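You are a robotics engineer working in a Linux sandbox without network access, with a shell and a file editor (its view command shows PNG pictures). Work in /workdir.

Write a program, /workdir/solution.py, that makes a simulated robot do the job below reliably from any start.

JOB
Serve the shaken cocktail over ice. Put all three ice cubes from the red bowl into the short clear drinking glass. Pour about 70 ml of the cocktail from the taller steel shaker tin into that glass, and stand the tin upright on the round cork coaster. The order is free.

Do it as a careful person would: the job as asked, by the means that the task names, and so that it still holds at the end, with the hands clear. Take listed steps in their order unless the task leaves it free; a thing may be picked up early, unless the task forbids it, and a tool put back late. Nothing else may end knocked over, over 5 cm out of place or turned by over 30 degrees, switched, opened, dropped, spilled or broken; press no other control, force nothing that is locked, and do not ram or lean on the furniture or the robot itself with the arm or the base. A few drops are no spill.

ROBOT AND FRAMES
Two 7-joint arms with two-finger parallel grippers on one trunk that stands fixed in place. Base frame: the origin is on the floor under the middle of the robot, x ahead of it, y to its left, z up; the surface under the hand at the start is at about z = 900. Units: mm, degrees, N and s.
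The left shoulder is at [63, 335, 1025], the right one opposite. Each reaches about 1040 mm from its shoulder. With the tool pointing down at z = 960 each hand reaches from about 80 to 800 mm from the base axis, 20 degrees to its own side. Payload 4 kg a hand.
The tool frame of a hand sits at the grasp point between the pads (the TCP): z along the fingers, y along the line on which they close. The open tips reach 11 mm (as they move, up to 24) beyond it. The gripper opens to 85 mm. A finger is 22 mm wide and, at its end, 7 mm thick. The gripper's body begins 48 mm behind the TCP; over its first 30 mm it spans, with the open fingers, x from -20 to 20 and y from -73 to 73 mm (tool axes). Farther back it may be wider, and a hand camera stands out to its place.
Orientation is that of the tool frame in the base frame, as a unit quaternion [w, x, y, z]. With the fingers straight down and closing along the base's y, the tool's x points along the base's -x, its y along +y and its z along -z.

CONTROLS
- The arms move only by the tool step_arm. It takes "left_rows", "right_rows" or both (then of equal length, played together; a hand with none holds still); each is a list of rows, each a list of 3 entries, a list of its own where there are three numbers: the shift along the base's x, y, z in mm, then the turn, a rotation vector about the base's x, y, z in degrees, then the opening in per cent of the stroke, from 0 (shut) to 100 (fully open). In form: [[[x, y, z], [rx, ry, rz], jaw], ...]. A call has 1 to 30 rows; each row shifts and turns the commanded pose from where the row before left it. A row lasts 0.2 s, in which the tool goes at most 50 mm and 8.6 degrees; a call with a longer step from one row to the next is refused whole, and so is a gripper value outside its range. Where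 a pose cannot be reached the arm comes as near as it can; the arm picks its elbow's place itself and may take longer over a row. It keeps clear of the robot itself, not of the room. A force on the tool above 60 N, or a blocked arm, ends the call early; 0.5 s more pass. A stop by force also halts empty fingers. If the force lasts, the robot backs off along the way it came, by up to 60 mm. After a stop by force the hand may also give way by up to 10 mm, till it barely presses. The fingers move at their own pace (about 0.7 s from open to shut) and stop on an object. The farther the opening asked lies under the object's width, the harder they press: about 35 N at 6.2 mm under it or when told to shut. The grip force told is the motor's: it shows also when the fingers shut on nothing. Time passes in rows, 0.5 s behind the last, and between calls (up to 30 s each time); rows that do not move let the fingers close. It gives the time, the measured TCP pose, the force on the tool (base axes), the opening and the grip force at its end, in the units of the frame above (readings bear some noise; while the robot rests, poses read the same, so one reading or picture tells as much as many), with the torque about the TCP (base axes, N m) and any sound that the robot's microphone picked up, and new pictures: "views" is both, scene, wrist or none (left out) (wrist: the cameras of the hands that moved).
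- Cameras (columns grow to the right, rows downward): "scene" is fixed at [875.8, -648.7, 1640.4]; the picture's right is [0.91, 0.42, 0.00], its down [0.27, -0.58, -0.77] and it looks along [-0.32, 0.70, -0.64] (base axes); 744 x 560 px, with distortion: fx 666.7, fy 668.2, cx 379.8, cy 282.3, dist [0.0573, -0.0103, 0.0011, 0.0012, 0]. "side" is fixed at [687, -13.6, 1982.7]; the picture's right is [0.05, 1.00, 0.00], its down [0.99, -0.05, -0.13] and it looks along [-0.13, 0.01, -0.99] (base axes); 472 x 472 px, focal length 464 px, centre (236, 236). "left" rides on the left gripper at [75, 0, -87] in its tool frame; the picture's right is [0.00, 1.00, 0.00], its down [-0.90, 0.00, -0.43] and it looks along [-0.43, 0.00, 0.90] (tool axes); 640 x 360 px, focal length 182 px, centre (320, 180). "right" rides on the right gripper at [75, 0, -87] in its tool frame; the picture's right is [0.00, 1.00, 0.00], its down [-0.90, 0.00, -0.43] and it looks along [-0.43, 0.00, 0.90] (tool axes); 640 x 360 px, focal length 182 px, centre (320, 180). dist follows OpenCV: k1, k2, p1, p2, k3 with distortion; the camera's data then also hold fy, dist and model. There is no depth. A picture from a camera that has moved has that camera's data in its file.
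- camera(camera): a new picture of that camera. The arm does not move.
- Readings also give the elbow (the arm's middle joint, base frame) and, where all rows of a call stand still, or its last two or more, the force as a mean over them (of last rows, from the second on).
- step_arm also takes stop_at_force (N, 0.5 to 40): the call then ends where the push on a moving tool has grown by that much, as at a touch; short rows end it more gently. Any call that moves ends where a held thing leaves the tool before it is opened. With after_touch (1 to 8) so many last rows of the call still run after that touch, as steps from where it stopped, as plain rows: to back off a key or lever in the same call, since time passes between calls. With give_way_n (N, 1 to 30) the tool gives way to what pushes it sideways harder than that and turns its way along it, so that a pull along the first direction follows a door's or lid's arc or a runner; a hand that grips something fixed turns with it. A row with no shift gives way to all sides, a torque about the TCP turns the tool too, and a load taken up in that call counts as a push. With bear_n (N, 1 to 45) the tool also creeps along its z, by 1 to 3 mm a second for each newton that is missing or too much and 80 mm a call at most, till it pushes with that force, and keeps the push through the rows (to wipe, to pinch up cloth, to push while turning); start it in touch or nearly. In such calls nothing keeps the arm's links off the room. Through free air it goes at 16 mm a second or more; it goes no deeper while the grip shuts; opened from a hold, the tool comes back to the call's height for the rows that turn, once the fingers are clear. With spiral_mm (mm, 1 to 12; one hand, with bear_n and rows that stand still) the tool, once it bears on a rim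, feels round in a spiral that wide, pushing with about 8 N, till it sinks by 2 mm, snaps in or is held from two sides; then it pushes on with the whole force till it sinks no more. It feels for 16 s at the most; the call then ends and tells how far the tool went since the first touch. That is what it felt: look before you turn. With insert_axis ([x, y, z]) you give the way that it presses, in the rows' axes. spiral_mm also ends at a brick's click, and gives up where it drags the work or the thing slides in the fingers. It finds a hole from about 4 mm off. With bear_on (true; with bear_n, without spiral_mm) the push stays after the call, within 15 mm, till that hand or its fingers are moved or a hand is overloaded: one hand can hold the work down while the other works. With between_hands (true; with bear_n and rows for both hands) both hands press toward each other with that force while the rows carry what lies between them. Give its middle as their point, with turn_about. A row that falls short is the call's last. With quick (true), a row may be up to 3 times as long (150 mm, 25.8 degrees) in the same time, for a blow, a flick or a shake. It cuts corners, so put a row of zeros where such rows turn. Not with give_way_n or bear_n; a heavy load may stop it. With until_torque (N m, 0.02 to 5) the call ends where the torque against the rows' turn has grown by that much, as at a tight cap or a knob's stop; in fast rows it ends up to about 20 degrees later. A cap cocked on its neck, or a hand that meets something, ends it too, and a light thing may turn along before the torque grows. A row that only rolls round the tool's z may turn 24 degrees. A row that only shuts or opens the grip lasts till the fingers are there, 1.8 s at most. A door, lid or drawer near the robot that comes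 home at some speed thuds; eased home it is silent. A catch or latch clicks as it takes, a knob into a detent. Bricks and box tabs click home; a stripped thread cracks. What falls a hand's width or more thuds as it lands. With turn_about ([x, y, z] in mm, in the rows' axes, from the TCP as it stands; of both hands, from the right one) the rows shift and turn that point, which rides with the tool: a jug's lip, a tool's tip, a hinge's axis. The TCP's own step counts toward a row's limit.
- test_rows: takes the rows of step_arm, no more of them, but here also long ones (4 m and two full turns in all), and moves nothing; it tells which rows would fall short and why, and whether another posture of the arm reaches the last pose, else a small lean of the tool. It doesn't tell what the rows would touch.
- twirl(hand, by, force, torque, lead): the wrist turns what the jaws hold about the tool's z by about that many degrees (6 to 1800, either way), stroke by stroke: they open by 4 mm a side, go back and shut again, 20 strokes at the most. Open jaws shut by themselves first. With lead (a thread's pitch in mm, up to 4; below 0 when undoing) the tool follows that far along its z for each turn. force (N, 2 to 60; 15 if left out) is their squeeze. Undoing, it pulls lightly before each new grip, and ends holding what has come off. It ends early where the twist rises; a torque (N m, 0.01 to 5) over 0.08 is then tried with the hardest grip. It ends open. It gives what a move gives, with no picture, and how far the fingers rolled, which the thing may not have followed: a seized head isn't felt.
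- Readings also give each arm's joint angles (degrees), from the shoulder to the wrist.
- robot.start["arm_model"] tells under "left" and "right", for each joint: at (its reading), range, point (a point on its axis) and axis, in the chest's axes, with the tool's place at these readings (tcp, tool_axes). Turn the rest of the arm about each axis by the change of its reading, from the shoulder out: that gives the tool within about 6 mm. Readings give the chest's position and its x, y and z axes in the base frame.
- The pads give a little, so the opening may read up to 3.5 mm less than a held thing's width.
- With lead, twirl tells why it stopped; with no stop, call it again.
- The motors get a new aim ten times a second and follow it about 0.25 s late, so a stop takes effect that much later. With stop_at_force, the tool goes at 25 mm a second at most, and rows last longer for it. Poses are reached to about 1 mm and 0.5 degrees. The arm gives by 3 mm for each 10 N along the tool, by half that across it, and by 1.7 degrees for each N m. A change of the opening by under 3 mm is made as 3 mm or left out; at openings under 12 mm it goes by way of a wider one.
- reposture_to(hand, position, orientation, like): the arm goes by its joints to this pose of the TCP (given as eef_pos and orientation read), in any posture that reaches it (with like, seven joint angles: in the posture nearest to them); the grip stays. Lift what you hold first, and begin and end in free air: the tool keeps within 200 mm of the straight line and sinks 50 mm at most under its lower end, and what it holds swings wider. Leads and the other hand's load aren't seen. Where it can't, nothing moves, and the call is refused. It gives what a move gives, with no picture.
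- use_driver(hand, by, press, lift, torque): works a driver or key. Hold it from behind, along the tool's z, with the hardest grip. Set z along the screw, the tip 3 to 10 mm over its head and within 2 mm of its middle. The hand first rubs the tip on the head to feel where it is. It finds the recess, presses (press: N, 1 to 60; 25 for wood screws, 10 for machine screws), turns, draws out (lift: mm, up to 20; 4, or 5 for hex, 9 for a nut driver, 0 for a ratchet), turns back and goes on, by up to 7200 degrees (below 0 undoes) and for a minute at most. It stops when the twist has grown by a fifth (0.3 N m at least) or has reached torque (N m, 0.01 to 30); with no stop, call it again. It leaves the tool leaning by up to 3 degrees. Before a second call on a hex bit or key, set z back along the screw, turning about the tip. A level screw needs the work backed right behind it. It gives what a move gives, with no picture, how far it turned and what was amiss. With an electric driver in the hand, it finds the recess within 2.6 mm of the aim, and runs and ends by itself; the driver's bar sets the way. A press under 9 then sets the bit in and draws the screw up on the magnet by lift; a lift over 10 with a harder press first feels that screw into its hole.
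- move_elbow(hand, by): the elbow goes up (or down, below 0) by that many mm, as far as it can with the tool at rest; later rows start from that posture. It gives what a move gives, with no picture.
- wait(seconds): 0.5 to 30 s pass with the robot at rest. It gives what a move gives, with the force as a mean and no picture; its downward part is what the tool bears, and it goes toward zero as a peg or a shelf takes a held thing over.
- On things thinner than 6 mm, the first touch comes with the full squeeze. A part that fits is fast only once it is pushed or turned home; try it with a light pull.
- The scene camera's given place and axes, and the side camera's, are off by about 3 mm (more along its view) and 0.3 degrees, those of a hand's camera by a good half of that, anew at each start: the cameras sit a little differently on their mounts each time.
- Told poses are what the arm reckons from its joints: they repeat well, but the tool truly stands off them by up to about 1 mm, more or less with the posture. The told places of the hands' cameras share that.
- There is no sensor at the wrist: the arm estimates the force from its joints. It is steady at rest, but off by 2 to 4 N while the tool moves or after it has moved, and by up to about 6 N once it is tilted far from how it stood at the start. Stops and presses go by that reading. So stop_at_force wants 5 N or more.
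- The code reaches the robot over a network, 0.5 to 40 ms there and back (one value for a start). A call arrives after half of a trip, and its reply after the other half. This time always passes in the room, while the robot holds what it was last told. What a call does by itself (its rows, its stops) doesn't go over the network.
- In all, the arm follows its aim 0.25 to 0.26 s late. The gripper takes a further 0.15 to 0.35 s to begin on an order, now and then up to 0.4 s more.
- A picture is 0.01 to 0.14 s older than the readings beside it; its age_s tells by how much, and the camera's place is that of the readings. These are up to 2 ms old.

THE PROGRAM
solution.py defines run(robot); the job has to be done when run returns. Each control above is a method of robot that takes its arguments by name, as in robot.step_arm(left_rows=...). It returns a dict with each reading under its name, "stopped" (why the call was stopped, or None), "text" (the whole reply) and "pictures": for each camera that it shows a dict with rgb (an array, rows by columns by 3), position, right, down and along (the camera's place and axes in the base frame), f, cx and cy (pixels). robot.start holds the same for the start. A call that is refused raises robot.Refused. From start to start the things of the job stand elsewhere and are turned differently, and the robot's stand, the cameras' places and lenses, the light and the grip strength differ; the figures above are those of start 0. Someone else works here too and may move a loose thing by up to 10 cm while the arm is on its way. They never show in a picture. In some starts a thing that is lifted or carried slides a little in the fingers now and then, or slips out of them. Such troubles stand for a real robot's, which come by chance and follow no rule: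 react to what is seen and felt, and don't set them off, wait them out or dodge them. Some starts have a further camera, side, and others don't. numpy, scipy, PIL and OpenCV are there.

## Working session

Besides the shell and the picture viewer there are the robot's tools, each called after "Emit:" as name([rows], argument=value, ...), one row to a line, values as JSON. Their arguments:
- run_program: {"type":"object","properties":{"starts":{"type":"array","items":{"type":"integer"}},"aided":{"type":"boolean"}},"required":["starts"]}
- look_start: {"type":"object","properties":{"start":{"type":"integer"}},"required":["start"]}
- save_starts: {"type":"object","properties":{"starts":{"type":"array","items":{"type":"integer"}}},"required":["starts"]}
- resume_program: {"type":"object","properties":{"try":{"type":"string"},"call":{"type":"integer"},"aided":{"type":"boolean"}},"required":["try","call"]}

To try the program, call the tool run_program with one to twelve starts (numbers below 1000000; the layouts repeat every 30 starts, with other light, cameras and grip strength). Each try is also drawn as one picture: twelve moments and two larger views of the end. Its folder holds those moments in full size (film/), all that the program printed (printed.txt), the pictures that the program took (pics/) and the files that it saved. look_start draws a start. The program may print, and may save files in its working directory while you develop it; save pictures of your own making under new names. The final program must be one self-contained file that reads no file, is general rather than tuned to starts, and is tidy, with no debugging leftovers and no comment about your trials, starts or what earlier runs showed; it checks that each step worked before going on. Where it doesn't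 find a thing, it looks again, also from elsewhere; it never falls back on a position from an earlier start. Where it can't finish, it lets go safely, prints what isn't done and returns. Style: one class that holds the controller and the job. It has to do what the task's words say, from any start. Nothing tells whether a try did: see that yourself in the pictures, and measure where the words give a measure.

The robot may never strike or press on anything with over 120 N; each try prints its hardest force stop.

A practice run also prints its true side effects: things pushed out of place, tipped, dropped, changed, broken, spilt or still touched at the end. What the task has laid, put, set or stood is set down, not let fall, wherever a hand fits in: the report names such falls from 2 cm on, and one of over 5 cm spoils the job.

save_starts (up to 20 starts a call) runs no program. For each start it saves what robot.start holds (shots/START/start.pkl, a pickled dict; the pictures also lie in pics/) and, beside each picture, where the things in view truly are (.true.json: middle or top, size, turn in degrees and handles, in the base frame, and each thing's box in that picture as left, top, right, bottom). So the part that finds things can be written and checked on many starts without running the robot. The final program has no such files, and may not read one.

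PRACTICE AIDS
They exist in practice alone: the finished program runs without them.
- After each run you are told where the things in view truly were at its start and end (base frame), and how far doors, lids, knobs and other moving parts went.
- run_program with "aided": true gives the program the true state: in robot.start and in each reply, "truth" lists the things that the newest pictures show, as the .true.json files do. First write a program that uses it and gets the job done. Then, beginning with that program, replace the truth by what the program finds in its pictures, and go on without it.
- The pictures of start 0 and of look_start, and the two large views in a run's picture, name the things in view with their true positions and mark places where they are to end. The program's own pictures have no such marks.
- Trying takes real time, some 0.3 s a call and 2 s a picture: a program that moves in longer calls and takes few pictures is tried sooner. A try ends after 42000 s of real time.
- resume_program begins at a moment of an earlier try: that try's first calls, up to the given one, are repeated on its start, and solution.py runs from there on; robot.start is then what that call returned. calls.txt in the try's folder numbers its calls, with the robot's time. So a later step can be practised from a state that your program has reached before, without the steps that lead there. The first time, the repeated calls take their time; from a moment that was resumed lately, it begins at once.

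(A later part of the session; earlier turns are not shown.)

View /workdir/view/a.png

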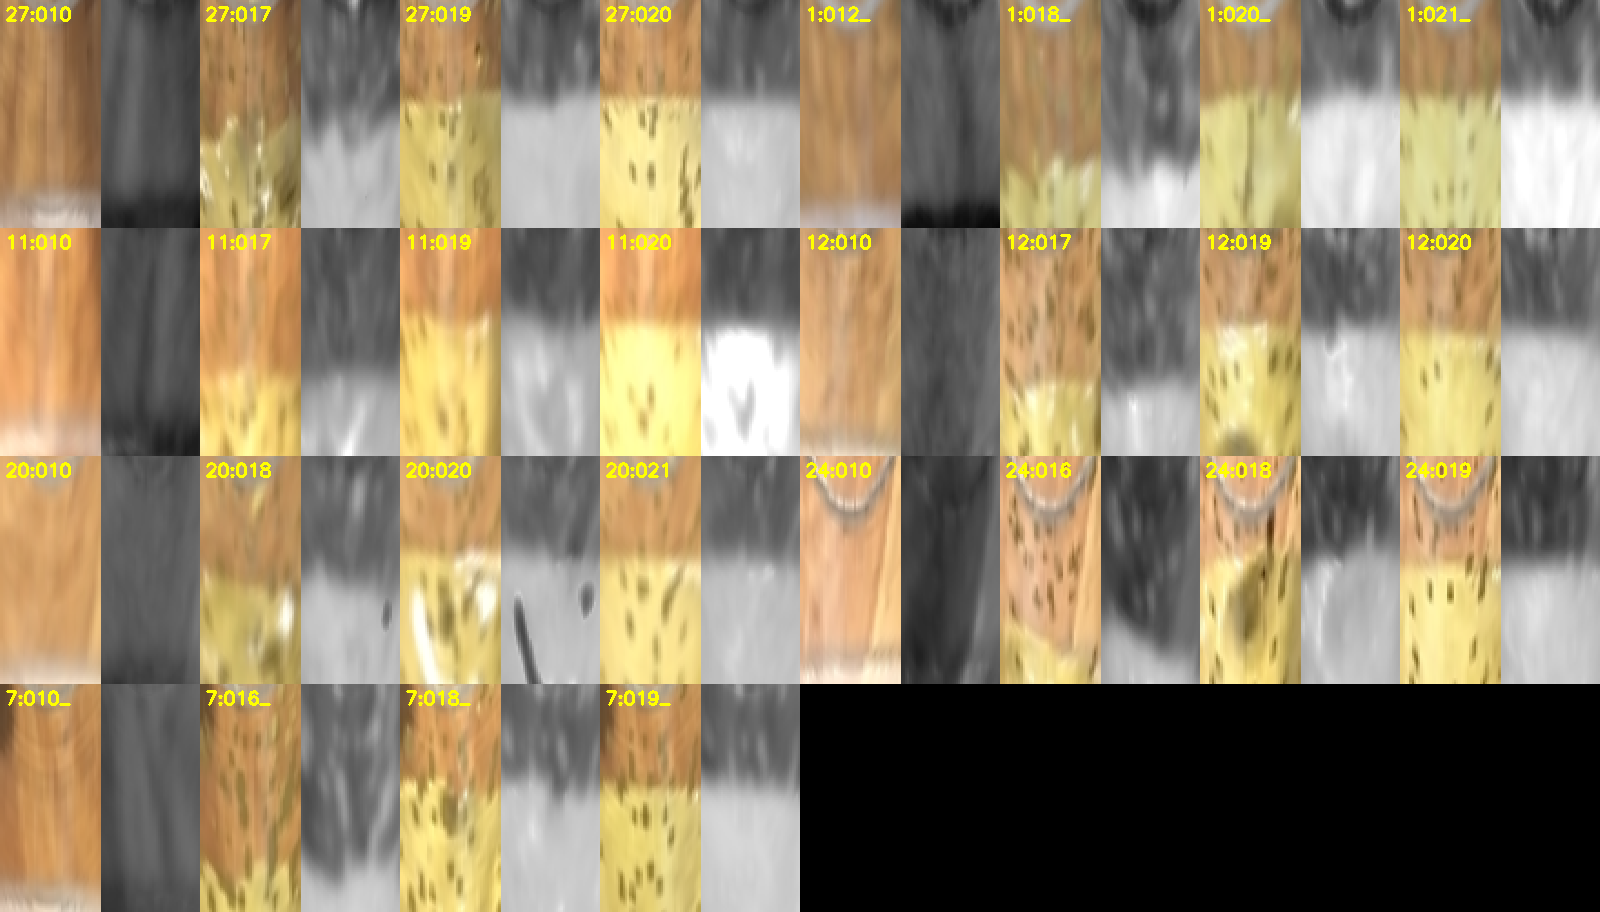

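```bash
cd /workdir; ls; ls dev runs; cat dev/job1.py
```

```text
dev
pics
runs
shots
solution.py
start0
view
dev:
__pycache__
aided1.py
base.py
camutil.py
close0.py
cube0.py
data.py
find0.py
hand0.py
hull0.py
job1.py
kin.py
layouts.py
maps0.py
mont.py
plan0.py
ring0.py
see1.py
show.sh
summ.py

runs:
003_start3
004_start3
005_start3
006_start3
007_start17
008_start17
009_start17
010_start27
011_start1
011_start11
011_start12
011_start20
011_start24
011_start7
import itertools

import cv2
import numpy as np
from scipy.spatial.transform import Rotation

TABLE = 900.0
UP = np.array([0.0, 0.0, 1.0])
TOOL_AXES = np.array([[0, 0, 1], [0, -1, 0], [1, 0, 0]], float)
UPPER_ARM, FOREARM, HAND_LENGTH = 420.0, 313.0, 310.0
HAND_BALLS = np.array([(x, side * y, 0, r) for x, y, r in ((-3, 42, 14), (-42, 60, 15), (-63, 59, 15), (-84, 57, 15)) for side in (1, -1)]
                      + [(-85, 0, 0, 38), (-100, 0, -35, 24), (-95, 0, 72, 26), (-148, 0, 45, 32), (-120, 0, 0, 39),
                         (-155, 0, 0, 42), (-190, 0, 0, 44), (-230, 0, 0, 44), (-270, 0, 0, 44), (-310, 0, 0, 50)], float)
TIN_BALLS = np.array([(0, 0, 20, 36), (0, 0, 65, 40), (0, 0, 110, 45), (0, 0, 155, 52)], float)
TIN_HEIGHT, TIN_RADIUS, GRIP_HEIGHT = 178.0, 47.0, 100.0
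GLASS_RIM = TABLE + 115
CARRY = GLASS_RIM + 35
TALL = TABLE + 340


def frame(at, heading=0.0, pitch=0.0, roll=0.0, point=(0, 0, 0)):
    """The pose that puts its own `point` on `at`; x runs along the heading, pitched down, rolled about the heading."""
    pose = np.eye(4)
    pose[:3, :3] = Rotation.from_euler("ZXY", [heading, roll, pitch], degrees=True).as_matrix()
    pose[:3, 3] = np.asarray(at, float) - pose[:3, :3] @ point
    return pose


def moved(pose, shift):
    pose = pose.copy()
    pose[:3, 3] += shift
    return pose


def ahead(heading):
    return np.array([np.cos(np.radians(heading)), np.sin(np.radians(heading)), 0.0])


def gap(start, end):
    """Shift and rotation vector (degrees) from one pose to another."""
    return end[:3, 3] - start[:3, 3], Rotation.from_matrix(end[:3, :3] @ start[:3, :3].T).as_rotvec(degrees=True)


def between(route, stride=40.0, turn=12.0):
    """Evenly spaced poses along a route of poses, without the first."""
    poses = []
    for start, end in zip(route, route[1:]):
        shift, twist = gap(start, end)
        count = int(np.ceil(max(np.linalg.norm(shift) / stride, np.linalg.norm(twist) / turn, 1e-3)))
        part = np.arange(1, count + 1)[:, None] / count
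        leg = np.tile(np.eye(4), (count, 1, 1))
        leg[:, :3, :3] = Rotation.from_rotvec(part * twist, degrees=True).as_matrix() @ start[:3, :3]
        leg[:, :3, 3] = start[:3, 3] + part * shift
        poses.append(leg)
    return np.concatenate(poses)


def unit(vectors):
    return vectors / np.linalg.norm(vectors, axis=-1, keepdims=True)


class Trouble(Exception):
    pass


class Bartender:
    def __init__(self, robot):
        self.robot = robot
        self.readings = dict(robot.start)
        self.opening = {"left": 85.0, "right": 85.0}
        chest = np.array(robot.start["chest position"])
        self.shoulder = {hand: chest + robot.start["arm_model"][hand]["point"][1] for hand in self.opening}
        self.places = {}
        self.grip = None
        self.tall = np.zeros((0, 2))

    # Moving

    def note(self, reply):
        self.readings.update(reply)
        return reply

    def pose(self, hand):
        w, x, y, z = self.readings[f"{hand}_orientation"]
        pose = np.eye(4)
        pose[:3, :3] = Rotation.from_quat([x, y, z, w]).as_matrix() @ TOOL_AXES
        pose[:3, 3] = self.readings[f"{hand}_eef_pos"]
        return pose

    def rows(self, hand, poses):
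        jaw = min(100.0, self.opening[hand] / 0.85)
        return [[part.tolist() for part in gap(*pair)] + [jaw] for pair in zip([self.pose(hand), *poses], poses)]

    def move(self, hand, *route, speed=150.0, turn=35.0, **options):
        """Follows the route; returns why the move was stopped, or None."""
        rows = self.rows(hand, between([self.pose(hand), *route], speed / 5, turn / 5))
        for first in range(0, len(rows), 30):
            reply = self.note(self.robot.step_arm(**{f"{hand}_rows": rows[first:first + 30]}, **options))
            if reply["stopped"]:
                return reply["stopped"]
        shift, twist = gap(self.pose(hand), route[-1])
        if np.linalg.norm(shift) > 8 or np.linalg.norm(twist) > 4:
            return "it fell short"
        return None

    def travel(self, hand, *route, **options):
        why = self.move(hand, *route, **options)
        if why:
            raise Trouble(f"the {hand} hand didn't get through: {why}")

    def set_fingers(self, hand, opening):
        self.opening[hand] = opening
        self.note(self.robot.step_arm(**{f"{hand}_rows": self.rows(hand, [self.pose(hand)]) * 3}))
        return self.readings[f"{hand}_grip_width"]

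    def reposture(self, hand, pose, like):
        x, y, z, w = Rotation.from_matrix(pose[:3, :3] @ TOOL_AXES).as_quat()
        self.note(self.robot.reposture_to(hand=hand, position=pose[:3, 3].tolist(), orientation=[w, x, y, z], like=like))

    # Planning

    def limb(self, hand, poses):
        """Balls (x, y, z, radius) that cover the arm and its load at these poses, and its joints' ease in mm."""
        fingers, shoulder = poses[:, :3, 0], self.shoulder[hand]
        wrist = poses[:, :3, 3] - HAND_LENGTH * fingers
        span = np.linalg.norm(wrist - shoulder, axis=1, keepdims=True)
        out = (wrist - shoulder) / span
        across = unit(np.cross(UP, out))
        along = (UPPER_ARM ** 2 - FOREARM ** 2 + span ** 2) / (2 * span)
        elbow = shoulder + along * out + np.sqrt(np.maximum(UPPER_ARM ** 2 - along ** 2, 0)) * np.cross(out, across)
        forearm = unit(wrist - elbow)
        bend = np.degrees(np.arccos(np.clip((forearm * fingers).sum(1), -1, 1)))
        cocked = (np.cross(forearm, across) * fingers).sum(1) * (1 if hand == "left" else -1)
        unflipped = np.degrees(np.arcsin(np.clip(np.hypot((across * fingers).sum(1), np.maximum(cocked, 0)), 0, 1)))
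        ease = np.min([span[:, 0] - 250, 722 - span[:, 0], 4 * (114 - bend), 4 * (unflipped - 8)], axis=0)
        balls = HAND_BALLS
        if hand == "left" and self.grip is not None:
            tin = np.linalg.inv(self.grip)
            balls = np.vstack([balls, np.c_[TIN_BALLS[:, :3] @ tin[:3, :3].T + tin[:3, 3], TIN_BALLS[:, 3]]])
        centres = np.einsum("nij,kj->nki", poses[:, :3, :3], balls[:, :3]) + poses[:, None, :3, 3]
        centres = np.concatenate([centres, wrist[:, None] + np.linspace(0.2, 1, 5)[:, None] * (elbow - wrist)[:, None]], 1)
        radii = np.broadcast_to(np.r_[balls[:, 3], [52] * 5], centres.shape[:2])
        return np.dstack([centres, radii]).reshape(-1, 4), ease.min()

    def leeway(self, hand, route, posts, others):
        """The least room in mm that a route leaves to the joints' limits, upright posts and other balls."""
        balls, room = self.limb(hand, between(route))
        count = len(posts) + 1
        posts = np.array([(-48, 0, 30, 2500), *posts, *((x, y, 12, TALL) for x, y in self.tall)])
        beside = np.linalg.norm(balls[:, None, :2] - posts[:, :2], axis=2) - posts[:, 2]
        above = balls[:, None, 2] - posts[:, 3]
        apart = np.hypot(np.maximum(beside, 0), np.maximum(above, 0)) + np.minimum(np.maximum(beside, above), 0)
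        apart = (apart - balls[:, 3:]).min(0)
        rooms = [room + 20, *apart[:count], apart[count:].min(initial=500)]
        if len(others):
            rooms.append((np.linalg.norm(balls[:, None, :3] - others[:, :3], axis=2) - others[:, 3] - balls[:, 3:]).min())
        return np.array(rooms)

    def post(self, name):
        radius, height = {"tin": (47, 184), "glass": (38, 115), "bowl": (93, 97)}[name]
        return (*self.places[name], radius, TABLE + height)

    def rank(self, hand, options, avoid, others=(), start=None):
        """Sorts (route, merit, label) options by merit and by the room they leave; gives (score, room, route, label)."""
        posts = [self.post(name) for name in avoid]
        start = self.pose(hand) if start is None else start
        ranked = []
        for route, merit, label in options:
            room = self.leeway(hand, [start, *route], posts, others)
            ranked.append((merit - 30 * np.exp(-np.maximum(room, -200) / 15).sum(), room.min(), route, label))
        return sorted(ranked, key=lambda entry: -entry[0])

    def grasp_options(self):
        for heading in range(-60, 95, 5):
            grasp = frame([*self.places["tin"], TABLE], heading) @ frame((-7, 0, GRIP_HEIGHT), pitch=20)
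            back = -ahead(heading)
            route = [moved(grasp, away * back + up * UP) for away, up in ((55, 130), (55, 60), (50, -22), (14, -22), (0, 0))]
            yield route, -0.05 * abs(heading - 35), heading

    def pour_pose(self, heading, tilt):
        lift = np.interp(tilt, [0, 45, 66, 78], [CARRY + TIN_HEIGHT - GLASS_RIM, 55, 19, 13])
        short = np.interp(tilt, [0, 45, 66], [30, 25, 18])
        lip = np.array([*self.places["glass"], GLASS_RIM + lift]) + short * ahead(heading + 90)
        return frame(lip, heading, roll=tilt, point=(0, -TIN_RADIUS, TIN_HEIGHT)) @ self.grip

    def pour_options(self):
        for heading in range(-60, 95, 5):
            yield [self.pour_pose(heading, tilt) for tilt in (0, 45, 66, 86)], -0.05 * abs(heading), heading

    def watch_options(self, target):
        for heading, pitch, back, height in itertools.product(range(0, 125, 10), (25, 35, 45, 55), (95, 125), (1022, 1055)):
            watch = frame(np.array([*target, height]) - back * ahead(heading), heading, pitch)
            eye = (watch @ (-87, 0, 75, 1))[:3]
            level, rim = np.array([*target, TABLE + 34]) - eye, np.array([*target, GLASS_RIM]) + 38 * ahead(heading) - eye
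            if np.degrees(np.arctan2(-rim[2], np.hypot(*rim[:2]))) < pitch - 14:
                continue
            yield [moved(watch, (0, 0, 1150 - height)), watch], 6000 * np.hypot(*level[:2]) / (level @ level), (heading, pitch, back, height)

    def place_options(self, target, height):
        away = unit(target - self.places["glass"])
        for heading, aside in itertools.product(range(-60, 95, 5), (0, 10)):
            down = frame([*target + aside * away, height], heading) @ self.grip
            back = -ahead(heading)
            route = [moved(down, (CARRY - height) * UP), down, moved(down, 25 * back + 8 * UP), moved(down, 45 * back + 50 * UP), moved(down, 55 * back + 150 * UP)]
            yield route, -0.03 * abs(heading - 10) - 0.4 * aside, (heading, aside)

    def drop_options(self):
        for heading, pitch in itertools.product(range(-30, 100, 10), range(30, 95, 5)):
            depth, shift = np.interp(pitch, [30, 50, 70], [2, 7, 14]), np.interp(pitch, [30, 70], [8, 0])
            tips = np.array([*self.places["glass"], GLASS_RIM - depth]) + shift * ahead(heading)
            release = frame(tips, heading, pitch, point=(22, 0, 0))
            yield [moved(release, 45 * UP), release], 0.15 * pitch - 0.03 * abs(heading - 30), (heading, pitch)
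```

```bash
cd /workdir; cat dev/aided1.py; cat solution.py; cat dev/see1.py dev/data.py
```

```text
import pickle
from job1 import *
import see1
from plan0 import truetall
NAMES={'tin':'large shaker tin','glass':'cocktail glass','coaster':'coaster'}
def volume(depth):
    h=np.maximum(106-depth,0); r=28+0.068*h
    return np.pi*h*(28*28+28*r+r*r)/3/1000
class Aided(Bartender):
    n=0
    def log(self,*a):
        with open('log.txt','a') as f: print(f"[{self.readings['time']:.0f}]",*a,file=f)
    def look(self,tag,*cams):
        pics={};truth=[]
        for c in cams:
            if c not in self.robot.start['pictures']: continue
            r=self.robot.camera(camera=c); pics.update(r['pictures']); truth+=r.get('truth',[])
        self.take(truth,tag)
        self.n+=1
        pickle.dump(dict(tag=tag,pictures=pics,truth=truth,places=dict(self.places),cubes=self.cubes,readings={k:v for k,v in self.readings.items() if k not in('pictures','arm_model','truth')}),open(f'{self.n:03d}_{tag}.pkl','wb'))
        return pics
    def take(self,truth,tag):
        for k,n in NAMES.items():
            for t in truth:
                if t['name']==n:
                    p=np.array(t['centre'][:2])
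                    if k=='tin' and self.grip is not None:
                        rel=np.linalg.inv(self.pose('left')@np.linalg.inv(self.grip))@[*t['centre'],1]
                        if np.linalg.norm(rel[:3]-self.rel)>2: self.log(tag,'tin in hand',rel[:3].round(1),t['tilt'],self.readings['left_grip_width']); self.rel=rel[:3]
                        break
                    if k in self.places and np.linalg.norm(p-self.places[k])>2.5: self.log(tag,'MOVED',k,self.places[k],p)
                    self.places[k]=p; break
        cubes=list({tuple(t['centre']):t for t in truth if t['name']=='ice cube'}.values())
        if cubes: self.cubes=cubes
    def note(self,reply):
        if reply.get('stopped'): self.log('STOP',reply['stopped'][:150])
        for k in reply:
            if 'sound' in k and reply[k]: self.log(k,reply[k])
        return super().note(reply)
    def J(self,h): return np.round(self.readings[h+'_joint angles']).astype(int).tolist()
    def best(self,name,*a,**k):
        e=self.rank(*a,**k)[0]; self.log(name,e[3],round(e[1])); return e
    def level(self,view,ref,rim):
        depths=np.arange(50,110,0.5)
        hue=lambda v:(lambda T:T[...,2]/np.maximum(T[...,1],0.5))(see1.wall(v,rim,v['tones'],depths))
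        prof=np.median(hue(view)-hue(ref),1)
        step=np.array([prof[i:i+8].mean()-prof[i-8:i].mean() for i in range(8,len(prof)-7)]); i=step.argmax()
        return (volume(depths[8+i]-0.25) if step[i]>0.07 and prof[i+8:i+16].mean()>0.12 else 0),step[i]
    def run(self):
        self.rel=np.array([0,0,89.]); self.take(self.robot.start['truth'],'start')
        self.places['bowl']=np.array(min(t['centre'] for t in self.cubes)[:2])+[30,3]; self.tall=truetall(self.places['bowl'])
        self.reposture('right',frame((450,-200,1220),25,45),[15,-15,0,105,-10,50,15])
        self.reposture('left',frame((430,120,1230),25,20),[70,10,0,100,-110,-90,65])
        self.look('survey','scene','side','left','right'); self.log(self.J('left'),self.J('right'))
        while True:
            was=self.places['tin']
            _,_,route,hd=self.best('grasp','left',self.grasp_options(),['glass','bowl'])
            self.travel('left',route[0]); self.look('tin0','left')
            self.travel('left',route[1]); self.look('tin1','left','scene')
            if np.linalg.norm(was-self.places['tin'])>2: self.travel('left',route[0]); continue
            self.travel('left',route[2]); self.look('tin2','left','right')
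            if np.linalg.norm(was-self.places['tin'])>2: self.travel('left',route[0]); continue
            break
        self.travel('left',*route[3:],speed=60); self.look('tin3','left','side')
        w=self.set_fingers('left',0); self.log('width',w,self.J('left'),self.readings['left_ft_force'])
        self.grip=frame((-7,0,GRIP_HEIGHT),pitch=20)
        self.travel('left',moved(route[-1],(CARRY-TABLE)*UP),speed=100); self.look('lifted','left','scene','right')
        self.log('width',self.readings['left_grip_width'],self.readings['left_ft_force'])
        while True:
            was=self.places['glass']; best=None
            for p in self.rank('left',self.pour_options(),['bowl'])[:6]:
                o=self.limb('left',between([self.pose('left'),*p[2]],80,25))[0]
                w=self.rank('right',self.watch_options(was),['bowl','glass'],o)[0]
                if best is None or p[0]+w[0]>best[0]: best=(p[0]+w[0],p,w)
            _,p,w=best; hd=p[3]; self.log('pour',hd,round(p[1]),w[3],round(w[1]))
            self.travel('right',w[2][0]); self.look('glass0','right')
            if np.linalg.norm(was-self.places['glass'])>3: continue
            self.travel('right',w[2][1]); self.look('glass1','right')
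            if np.linalg.norm(was-self.places['glass'])>3: self.travel('right',w[2][0]); continue
            self.travel('left',p[2][0],speed=120,turn=25); self.travel('left',p[2][1],speed=80,turn=20); self.look('glass2','right')
            if np.linalg.norm(was-self.places['glass'])>3: self.travel('left',p[2][0]); self.travel('right',w[2][0]); continue
            break
        self.travel('left',self.pour_pose(hd,62),speed=40,turn=10)
        ref=see1.prepare(self.look('glass3','right','scene')['right']); self.log(self.J('left'),self.J('right'))
        rim=see1.fit_ring(ref,self.places['glass'],36.5,1013.5,heights=[0],blur=2)[1]
        tilt=68; out=[]
        while tilt<88:
            self.travel('left',self.pour_pose(hd,tilt),speed=30,turn=4); self.note(self.robot.wait(seconds=2.0))
            ml,c=self.level(see1.prepare(self.look('level','right')['right']),ref,rim); out.append((round(float(tilt),1),round(ml),round(float(c),2)))
            if ml>66: break
            tilt+=np.clip((70-ml)/22,0.4,2.0)
        self.log(out,self.J('left'),self.readings['left_grip_width'])
        self.travel('left',self.pour_pose(hd,66),speed=40,turn=15); self.travel('left',p[2][1],p[2][0],speed=100,turn=25)
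        self.log('final',self.level(see1.prepare(self.look('poured','right','scene','side')['right']),ref,rim))
        self.travel('right',w[2][0]); self.look('poured0','right')
        while True:
            was=self.places['coaster']
            pl=self.best('place','left',self.place_options(was,906),['glass','bowl'])
            o=self.limb('left',between([self.pose('left'),*pl[2]],80,25))[0]
            opts=[([frame(np.array([*was,z])-b*ahead(h),h,pt)],-0.04*np.hypot(b,z-800),(h,pt,b,z)) for h in range(0,125,15) for pt in (25,40,55) for b in (150,230,310) for z in (1130,1200,1280) if np.degrees(np.arctan2(z+100-906,b+30))>pt-5]
            self.travel('right',*self.best('watch','right',opts,['bowl','glass'],o)[2]); self.look('coaster0','right')
            self.travel('left',pl[2][0],speed=120,turn=25); self.look('coaster1','right','scene','side')
            if np.linalg.norm(was-self.places['coaster'])>3: continue
            self.travel('left',moved(pl[2][1],30*UP),speed=80); self.look('coaster2','right')
            if np.linalg.norm(was-self.places['coaster'])>3: self.travel('left',pl[2][0]); continue
            break
        self.travel('left',moved(pl[2][1],12*UP),speed=60)
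        self.move('left',moved(pl[2][1],-10*UP),speed=10,stop_at_force=6)
        self.log('down',(self.pose('left')-pl[2][1])[:3,3].round(1),self.readings['left_ft_force'],self.J('left'))
        dz=(self.pose('left')-pl[2][1])[2,3]
        self.set_fingers('left',85); self.grip=None; self.places['tin']=was
        self.travel('left',*[moved(q,dz*UP) for q in pl[2][2:]],speed=60); self.look('placed','left','right','scene')
        self.travel('left',moved(self.pose('left'),(0,0,1230-self.pose('left')[2,3])),frame((400,200,1260),20,20))
        self.log(self.J('left'),self.J('right'))
        for k in range(5):
            b=self.places['bowl']
            self.opening['right']=85
            self.travel('right',frame([*(b-[75,0]),1160],0,90) if k==0 else frame([*(b-[75,0]),1090],0,90),frame([*(b-[75,0]),1030],0,90)); self.look('bowl0','right')
            left=[t for t in self.cubes if np.linalg.norm(t['centre'][:2]-b)<90]
            if not left: break
            self.travel('right',frame([*(b-[0,0]),1030],0,90)); self.look('bowl1','right')
            cu=max(left,key=lambda t:t['centre'][0]); h=(cu['yaw']-90+45)%90-45
            self.opening['right']=46
            self.travel('right',frame([*cu['centre'][:2],1030],h,90),frame([*cu['centre'][:2],965],h,90)); self.look('bowl2','right')
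            self.travel('right',frame([*cu['centre'][:2],935],h,90),speed=80); self.move('right',frame([*cu['centre'][:2],924.5],h,90),speed=20)
            self.opening['right']=25; self.note(self.robot.step_arm(right_rows=[[[0,0,0],[0,0,0],25/0.85]]*3))
            self.log('cube',cu['centre'],cu['yaw'],self.pose('right')[:3,3],self.readings['right_grip_width'],self.readings['right_finger_force'])
            if self.move('right',frame([*cu['centre'][:2],1090],h,90),speed=100): self.look('slip','right','scene'); continue
            self.look('held','right'); lost=False
            while True:
                was=self.places['glass']
                d=self.best('drop','right',self.drop_options(),['tin'],self.limb('left',self.pose('left')[None])[0])
                if self.move('right',moved(d[2][0],-70*ahead(d[3][0])+20*UP)): lost=True; break
                self.look('drop0','right')
                if self.move('right',d[2][0]): lost=True; break
                self.look('drop1','right')
                if np.linalg.norm(was-self.places['glass'])<3: break
            if lost or self.move('right',d[2][1],speed=50): self.look('slip','right','scene','side'); self.move('right',moved(self.pose('right'),60*UP)); continue
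            self.log(self.J('right'),self.readings['right_grip_width'])
            self.set_fingers('right',38); self.travel('right',d[2][0],speed=80); self.look('dropped','right')
        self.travel('right',frame((450,-200,1220),25,45))
        self.look('end','scene'); self.log([t['centre'] for t in self.cubes],self.places)
import sys; sys.path.insert(0,'/workdir/dev')
from aided1 import *
def run(robot):
    a=Aided(robot)
    try: a.run()
    except Trouble as e: print('TROUBLE',e,a.pose('left')[:3,3],a.J('left'),a.pose('right')[:3,3],a.J('right'))
import cv2
import numpy as np
TABLE=900.

def project(view, points):
    """Pixel places of points in a picture, and whether they lie in it."""
    rays = (points - view["position"]) @ np.array([view["right"], view["down"], view["along"]]).T
    depth = np.maximum(rays[..., 2], 1.0)
    x, y = rays[..., 0] / depth, rays[..., 1] / depth
    inside = (rays[..., 2] > 20) & (x * x + y * y < 6)
    if "dist" in view:
        k1, k2, p1, p2, k3 = view["dist"]
        r2 = np.minimum(x * x + y * y, 1.5)
        bulge = 1 + r2 * (k1 + r2 * (k2 + r2 * k3))
        x, y = x * bulge + 2 * p1 * x * y + p2 * (r2 + 2 * x * x), y * bulge + p1 * (r2 + 2 * y * y) + 2 * p2 * x * y
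    u, v = view["f"] * x + view["cx"] - 0.5, view.get("fy", view["f"]) * y + view["cy"] - 0.5
    rows, columns = view["rgb"].shape[:2]
    return u.astype(np.float32), v.astype(np.float32), inside & (u > 1) & (u < columns - 2) & (v > 1) & (v < rows - 2)

def sample(view, image, points):
    u, v, inside = project(view, points)
    return cv2.remap(image, u, v, cv2.INTER_LINEAR, borderMode=cv2.BORDER_REPLICATE), inside

def grid(centre, reach, step, z):
    xs, ys = (c + step * np.arange(-int(r / step), int(r / step) + 1) for c, r in zip(centre, np.broadcast_to(reach, 2)))
    return np.stack(np.broadcast_arrays(xs[:, None], ys[None], float(z)), -1)

def prepare(picture, k=2.5, floor=0.02):
    view = dict(picture)
    light = cv2.GaussianBlur(np.log(view["rgb"].astype(np.float32) + 12), (0, 0), 0.6)
    red, green, blue = light.transpose(2, 0, 1)
    view["tones"] = tones = np.dstack([light.mean(2), 2 * (red - blue), 3 * green - 1.5 * (red + blue)])
    slope = (cv2.Scharr(tones, cv2.CV_32F, 1, 0) + 1j * cv2.Scharr(tones, cv2.CV_32F, 0, 1)) / 32
    power = (np.abs(slope) ** 2).sum(2)
    edges = (slope ** 2).sum(2) / (power + max(floor ** 2, k ** 2 * np.median(power)))
    view["edges"] = np.dstack([edges.real, edges.imag]).astype(np.float32)
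    return view

def edges_on(view, plane):
    """The picture's edges laid on a level plane, as complex numbers: strength and twice the normal's angle."""
    u, v, inside = project(view, plane)
    edges = cv2.remap(view["edges"], u, v, cv2.INTER_LINEAR) @ np.array([1, 1j], np.complex64)
    half = np.sqrt(edges)
    normal = sum(way * (half.real * du + half.imag * dv) for way, du, dv in zip((1, 1j), np.gradient(u), np.gradient(v)))
    return inside * np.abs(edges) * normal ** 2 / (np.abs(normal) ** 2 + 1e-12), inside

def ring(radius, step, blur):
    n = int((radius + 2.5 * blur) / step) + 1
    spots = step * (np.arange(-n, n + 1)[:, None] + 1j * np.arange(-n, n + 1) + 1e-6)
    weight = np.exp(-0.5 * ((np.abs(spots) - radius) / blur) ** 2)
    return weight / weight.sum() * (spots / np.abs(spots)) ** 2

def match(edges, kernel):
    return sum(cv2.filter2D(part(edges).astype(np.float32), -1, part(kernel).astype(np.float32), borderType=cv2.BORDER_CONSTANT) for part in (np.real, np.imag))

def fit_ring(view, near, radius, z, reach=10, heights=np.arange(-6, 6.1, 1), step=0.5, blur=1.2):
    best = (-1, None)
    kernel = ring(radius, step, blur); m = len(kernel) // 2
    for dz in heights:
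        plane = grid(near, reach + m * step, step, z + dz)
        score = match(edges_on(view, plane)[0], kernel)[m:-m, m:-m]
        i = np.unravel_index(score.argmax(), score.shape)
        if score[i] > best[0]: best = (score[i], plane[m:-m, m:-m][i])
    return best

def wall(view, rim, image, depths=np.arange(40, 112, 0.5)):
    toward = np.arctan2(*(rim - view["position"])[1::-1])
    angles = toward + np.radians(np.linspace(-55, 55, 45))
    radii = (28 + 0.068 * (106 - depths))[:, None]
    points = rim + np.stack(np.broadcast_arrays(radii * np.cos(angles), radii * np.sin(angles), -depths[:, None]), -1)
    return sample(view, image, points)[0]
import glob,pickle,cv2,numpy as np
def samples(pat,runs='runs/*'):
    for f in sorted(glob.glob(f'/workdir/{runs}/[0-9][0-9][0-9]_{pat}.pkl')):
        d=pickle.load(open(f,'rb')); d['file']=f; d['name']=f.split('/')[-2].split('_start')[-1]+':'+f.split('/')[-1][:-4]; yield d
def bgr(v): return v['rgb'][...,::-1].copy()
```

```bash
cd /workdir; cat dev/maps0.py dev/find0.py dev/close0.py dev/hand0.py dev/cube0.py
```

```text
import sys; sys.path.insert(0,'/workdir/dev')
from data import *; from mont import mont; from see1 import *
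STEP=5.
def G(z): return grid((640,0),(400,640),STEP,z)
def wood(v):
    hsv=cv2.cvtColor(cv2.GaussianBlur(v['rgb'].astype(np.float32)/255,(0,0),1.0),cv2.COLOR_RGB2HSV)
    S,ok=sample(v,hsv,grid((700,0),(250,350),10,900)); ok&=(S[...,1]>0.2)&(S[...,2]>0.25)
    h,s,val=np.median(S[ok],0)
    H,S,V=hsv.transpose(2,0,1); glare=np.clip((V-0.85)/0.1,0,1)
    return ((H>h-10)&(H<h+22+12*glare)&(S>(0.5-0.3*glare)*s)&(V>0.3*val)).astype(np.float32)
def maps(V):
    tall=[];busy=[]
    for v in V:
        W=wood(v); S=[sample(v,W,G(z)) for z in range(930,1080,20)]
        seen=np.mean([s[1] for s in S],0)>0.7
        tall.append(np.where(seen,np.sum([s[0]*s[1] for s in S],0)/np.maximum(np.sum([s[1] for s in S],0),1),np.nan))
        E=cv2.GaussianBlur(np.maximum(np.linalg.norm(v['edges'],axis=2)**2,1-W),(0,0),1.5)
        s,ok=sample(v,E,G(935)); busy.append(np.where(ok,cv2.GaussianBlur(s,(0,0),2),np.nan))
    import warnings; warnings.simplefilter('ignore')
    return np.nanmax(tall,0),np.nanpercentile(busy,25,axis=0)
if __name__=='__main__':
    ims=[];lab=[]
    for d in samples('survey'):
        s=int(d['name'].split(':')[0]); st=pickle.load(open(f'/workdir/shots/{s}/start.pkl','rb'))
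        for noside in (0,1):
            V=[prepare(p,4,0.03) for n,p in [*d['pictures'].items(),*st['pictures'].items()] if not(noside and n=='side')]
            t,b=maps(V)
            im=np.dstack([255*(t<0.6),np.clip(np.nan_to_num(b)*600,0,255)*0.6+100*(b>0.15),255*(t<0.6)]).astype(np.uint8)
            im=cv2.resize(im,None,fx=1.6,fy=1.6,interpolation=cv2.INTER_NEAREST)
            o=G(0)[0,0,:2]; P=d['places']
            for p,r in ((P['tin'],47),(P['glass'],38),(P['coaster'],50),(P['bowl'],92),(P['bowl']+[-25,677],60),(P['bowl']+[75,186],70)):
                q=(p-o)/STEP*1.6; cv2.circle(im,(int(q[1]),int(q[0])),int(r/STEP*1.6),(0,0,255),1)
            ims.append(im);lab.append(s)
    cv2.imwrite('/workdir/view/a.png',mont(ims,4,1,lab))
import sys; sys.path.insert(0,'/workdir/dev')
from data import *; from mont import mont; from see1 import *; from layouts import layout; from maps0 import wood
STEP=2.
def disc(r0,r1,step):
    n=int(r1/step)+1; d=step*np.hypot(*np.mgrid[-n:n+1,-n:n+1]); k=((d>=r0)&(d<=r1)).astype(np.float32); return k/k.sum()
def speckle(v):
    e=v['edges']; return wood(v)*(cv2.GaussianBlur(np.linalg.norm(e,axis=2),(0,0),2)-np.linalg.norm(cv2.GaussianBlur(e,(0,0),2),axis=2))
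def per_view(v,name,centre=(620,0),reach=(440,520)):
    G=lambda z:grid(centre,reach,STEP,z)
    R=lambda r,z,b=1.6:match(edges_on(v,G(z))[0],ring(r,STEP,b))
    if name=='tin': return R(46.7,1078)
    if name=='bowl': return R(88,995,3)*1.5
    if name=='glass': return R(36.5,1013.5,2)+0.5*R(27.5,905,2)
    if name=='glass0': return R(36.5,1013.5,2)
    s,ok=sample(v,speckle(v),G(906)); s=s*ok
    if name=='ring': return R(50,905)
    s=np.sqrt(np.maximum(s,0))
    inner=cv2.filter2D(s,-1,disc(0,42,STEP)); spread=np.sqrt(np.maximum(cv2.filter2D(s*s,-1,disc(0,42,STEP))-inner**2,0))
    tex=inner-spread-cv2.filter2D(s,-1,disc(58,72,STEP))*0.7
    L=sample(v,v['tones'][...,0],G(906))[0]; lum=np.minimum(cv2.filter2D(L,-1,disc(0,42,STEP))-cv2.filter2D(L,-1,disc(58,72,STEP)),0.05)
    r=R(50,905,2)
    return {'tex':tex,'coaster':r+2*tex+2*lum,'c2':np.sqrt(np.maximum(r,0)*np.maximum(tex+lum,0)),'c3':np.sqrt(np.maximum(r+lum,0)*np.maximum(inner-spread-0.15,0))}[name]
if __name__=='__main__':
    k,fl=float(sys.argv[1]),float(sys.argv[2]); names=sys.argv[3:]
    P=grid((620,0),(440,520),STEP,0)[...,:2]; res={n:[] for n in names}
    for s in range(40):
        d=pickle.load(open(f'/workdir/shots/{s}/start.pkl','rb'));L=layout(s)
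        V=[prepare(d['pictures'][n],k,fl) for n in ('scene','left','right','side')]
        for n in names:
            M=[np.maximum(cv2.dilate(per_view(v,n),cv2.getStructuringElement(2,(11,11) if v['f']>300 else (5,5))),0) for v in V]; dist=np.linalg.norm(P-L[dict(c2='coaster',c3='coaster',ring='coaster',tex='coaster',glass0='glass').get(n,n)],axis=2)
            res[n].append([(T[dist<8].max(),T[dist>35].max()) for T in (sum(M),sum(M[:3]))])
    for n in names:
        r=np.array(res[n])
        for j in (0,1):
            ratio=r[:,j,0]/r[:,j,1]; o=np.argsort(ratio)[:5]
            print(n,'noside' if j else 'all','true min/med %.2f %.2f false max %.2f'%(r[:,j,0].min(),np.median(r[:,j,0]),r[:,j,1].max()),[(int(i),round(float(ratio[i]),2)) for i in o],'med',np.median(ratio).round(2))
import sys; sys.path.insert(0,'/workdir/dev')
from find0 import *
def ev(v,name,centre,reach,step,floor=900):
    G=lambda z:grid(centre,reach,step,floor+z)
    R=lambda r,z,b:match(edges_on(v,G(z))[0],ring(r,step,b))
    if name=='tin': return R(46.7,178,1.6)
    if name=='bowl': return R(88,95,3)*1.5
    if name=='glass': return R(36.5,113.5,2)+0.5*R(27.5,5,2)
    s,ok=sample(v,speckle(v),G(6)); s=np.sqrt(np.maximum(s*ok,0)); f=lambda a,r0,r1:cv2.filter2D(a,-1,disc(r0,r1,step))
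    inner=f(s,0,42); tex=inner-np.sqrt(np.maximum(f(s*s,0,42)-inner**2,0))-0.7*f(s,58,72)
    L=sample(v,v['tones'][...,0],G(6))[0]
    return 2*np.sqrt(np.maximum(R(50,5,2),0)*np.maximum(tex+np.minimum(f(L,0,42)-f(L,58,72),0.05),0))
if __name__=='__main__':
  for tag,cam,name,fl in (('survey','left','tin',900),('tin0','left','tin',900),('tin1','left','tin',900),('placed','left','tin',906),('survey','right','glass',900),('glass0','right','glass',900),('glass1','right','glass',900),('glass2','right','glass',900),('poured','right','glass',900),('drop0','right','glass',900),('drop1','right','glass',900),('dropped','right','glass',900),('survey','right','coaster',900),('survey','left','coaster',900),('coaster0','right','coaster',900),('coaster1','right','coaster',900),('coaster1','scene','coaster',900),('coaster2','right','coaster',900),('placed','left','coaster',900),('survey','right','bowl',900),('bowl0','right','bowl',900),('bowl1','right','bowl',900)):
    out=[];seen=set()
    for d in samples(tag):
        s=d['name'].split(':')[0]
        if s in seen: continue
        seen.add(s); v=prepare(d['pictures'][cam]); c=d['places'][name]
        M=ev(v,name,c,220,1,fl)[90:-90,90:-90]; P=grid(c,130,1,0)[...,:2]; dist=np.linalg.norm(P-c,axis=2)
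        i=np.unravel_index(np.where(dist<16,M,-1).argmax(),M.shape); e=P[i]-c
        out.append(f'{100*M[i]:3.0f}/{100*M[dist>35].max():2.0f}({e[0]:+.0f},{e[1]:+.0f})')
    print(f'{tag:8s} {cam:5s} {name:7s}',' '.join(out))
import sys,time; sys.path.insert(0,'/workdir/dev')
from data import *; from see1 import *; from job1 import frame,TOOL_AXES,Rotation
def pose(r,h):
    w,x,y,z=r[h+'_orientation']; P=np.eye(4); P[:3,:3]=Rotation.from_quat([x,y,z,w]).as_matrix()@TOOL_AXES; P[:3,3]=r[h+'_eef_pos']; return P
NOM=frame((-7,0,100),pitch=20)
def inhand(v,hand):
    tin=hand@np.linalg.inv(NOM); a=np.linspace(0,2*np.pi,49)
    best=np.zeros(4)
    for blur,spans in ((6,[(12,1.5),(3,1.5),(20,1),(14,2)]),(2,[(2,0.5),(1.5,0.5),(2,0.25),(2,0.5)])):
        E=cv2.GaussianBlur(v['edges'],(0,0),blur)
        C=np.stack(np.meshgrid(*[b+np.arange(-r,r+1e-6,s) for b,(r,s) in zip(best,spans)],indexing='ij'),-1).reshape(-1,4)
        t=np.radians(C[:,3:]); x,y,z=46.7*np.cos(a),46.7*np.sin(a),78.
        P=np.stack([C[:,:1]+x*np.cos(t)+z*np.sin(t),C[:,1:2]+y+0*t,100+C[:,2:3]-x*np.sin(t)+z*np.cos(t)],-1)@tin[:3,:3].T+tin[:3,3]
        u,w,ok=project(v,P); T=np.diff(u)+1j*np.diff(w); e=E[np.clip(w[:,1:].round(),0,359).astype(int),np.clip(u[:,1:].round(),0,639).astype(int)]@np.array([1,1j])
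        S=-(ok[:,1:]*e*np.conj(T/np.abs(T))**2).real.mean(1); best=C[S.argmax()]
    return best,S.max()
if __name__=='__main__':
  for tag in ('tin3','lifted'):
    for d in samples(tag):
        v=prepare(d['pictures']['left']); H=pose(d['readings'],'left'); t=time.time(); b,s=inhand(v,H)
        tr=[x for x in d['truth'] if x['name']=='large shaker tin'][0]; rel=np.linalg.inv(H@np.linalg.inv(NOM))@[*tr['centre'],1]
        print(d['name'],b,round(s,2),'true',(rel[:3]-[0,0,89]).round(1),tr['tilt'],round(time.time()-t,1))
import sys; sys.path.insert(0,'/workdir/dev')
from data import *; from mont import mont; from see1 import *
def rect(w,d,yaw,step,blur):
    n=int((np.hypot(w,d)/2+2*blur)/step)+1
    turn=np.exp(1j*np.radians(yaw))
    s=step*(np.arange(-n,n+1)[:,None]+1j*np.arange(-n,n+1))/turn
    a=np.exp(-0.5*((np.abs(s.real)-w/2)/blur)**2)*(np.abs(s.imag)<d/2-1.5)
    b=np.exp(-0.5*((np.abs(s.imag)-d/2)/blur)**2)*(np.abs(s.real)<w/2-1.5)
    return (a-b)/(a+b).sum()*turn**2
def groups(runs='runs/01*'):
    S=list(samples('bowl[012]',runs)); G=[]
    for d in S:
        if d['tag']=='bowl0': G.append([])
        G[-1].append(d)
    return G
YAWS=np.arange(0,180,7.5)
def scores(views,centre,parts,step=1.,reach=75,blur=1.2):
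    tot=0
    for z,w,d,wt in parts:
        plane=grid(centre,reach,step,z)
        E=sum(edges_on(v,plane)[0] for v in views)/len(views)
        tot=tot+wt*np.array([match(E,rect(w,d,y,step,blur)) for y in YAWS])
    return tot,plane
def peaks(S,plane,n=5,sep=22):
    S=S.copy();out=[]
    for k in range(n):
        i=np.unravel_index(S.argmax(),S.shape);p=plane[i[1:]][:2];out.append((S[i],p,YAWS[i[0]]))
        S[:,np.linalg.norm(plane[...,:2]-p,axis=2)<sep]=-1
    return out
if __name__=='__main__':
    G=groups(); ims=[];lab=[]
    for g in G[3:]:
        if len(g)<3: continue
        V=[prepare(d['pictures']['right'],4,0.03) for d in g]; b=g[0]['places']['bowl']
        if len(ims)>=20: break
        for z in (928,904):
            P=grid(b,60,0.375,z); im=np.mean([sample(v,v['rgb'],P)[0] for v in V[:2]],0).astype(np.uint8)[...,::-1].copy()
            E=sum(np.abs(edges_on(v,P)[0]) for v in V[:3])/3; im=cv2.cvtColor((E*255).astype(np.uint8),cv2.COLOR_GRAY2BGR)
            for t in g[0]['cubes']:
                c=(np.array(t['centre'][:2])-P[0,0,:2])/0.375; e=np.exp(1j*np.radians(t['yaw']))
                for sx in (-1,1):
                    for sy in (-1,1):
                        q=(sx*16+1j*sy*14)*e/0.375; cv2.circle(im,(int(c[1]+q.imag),int(c[0]+q.real)),2,(0,0,255),-1)
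            ims.append(im);lab.append(g[0]['name']+f' {z}')
    cv2.imwrite('/workdir/view/a.png',mont(ims,4,1,lab)[:1284])
```

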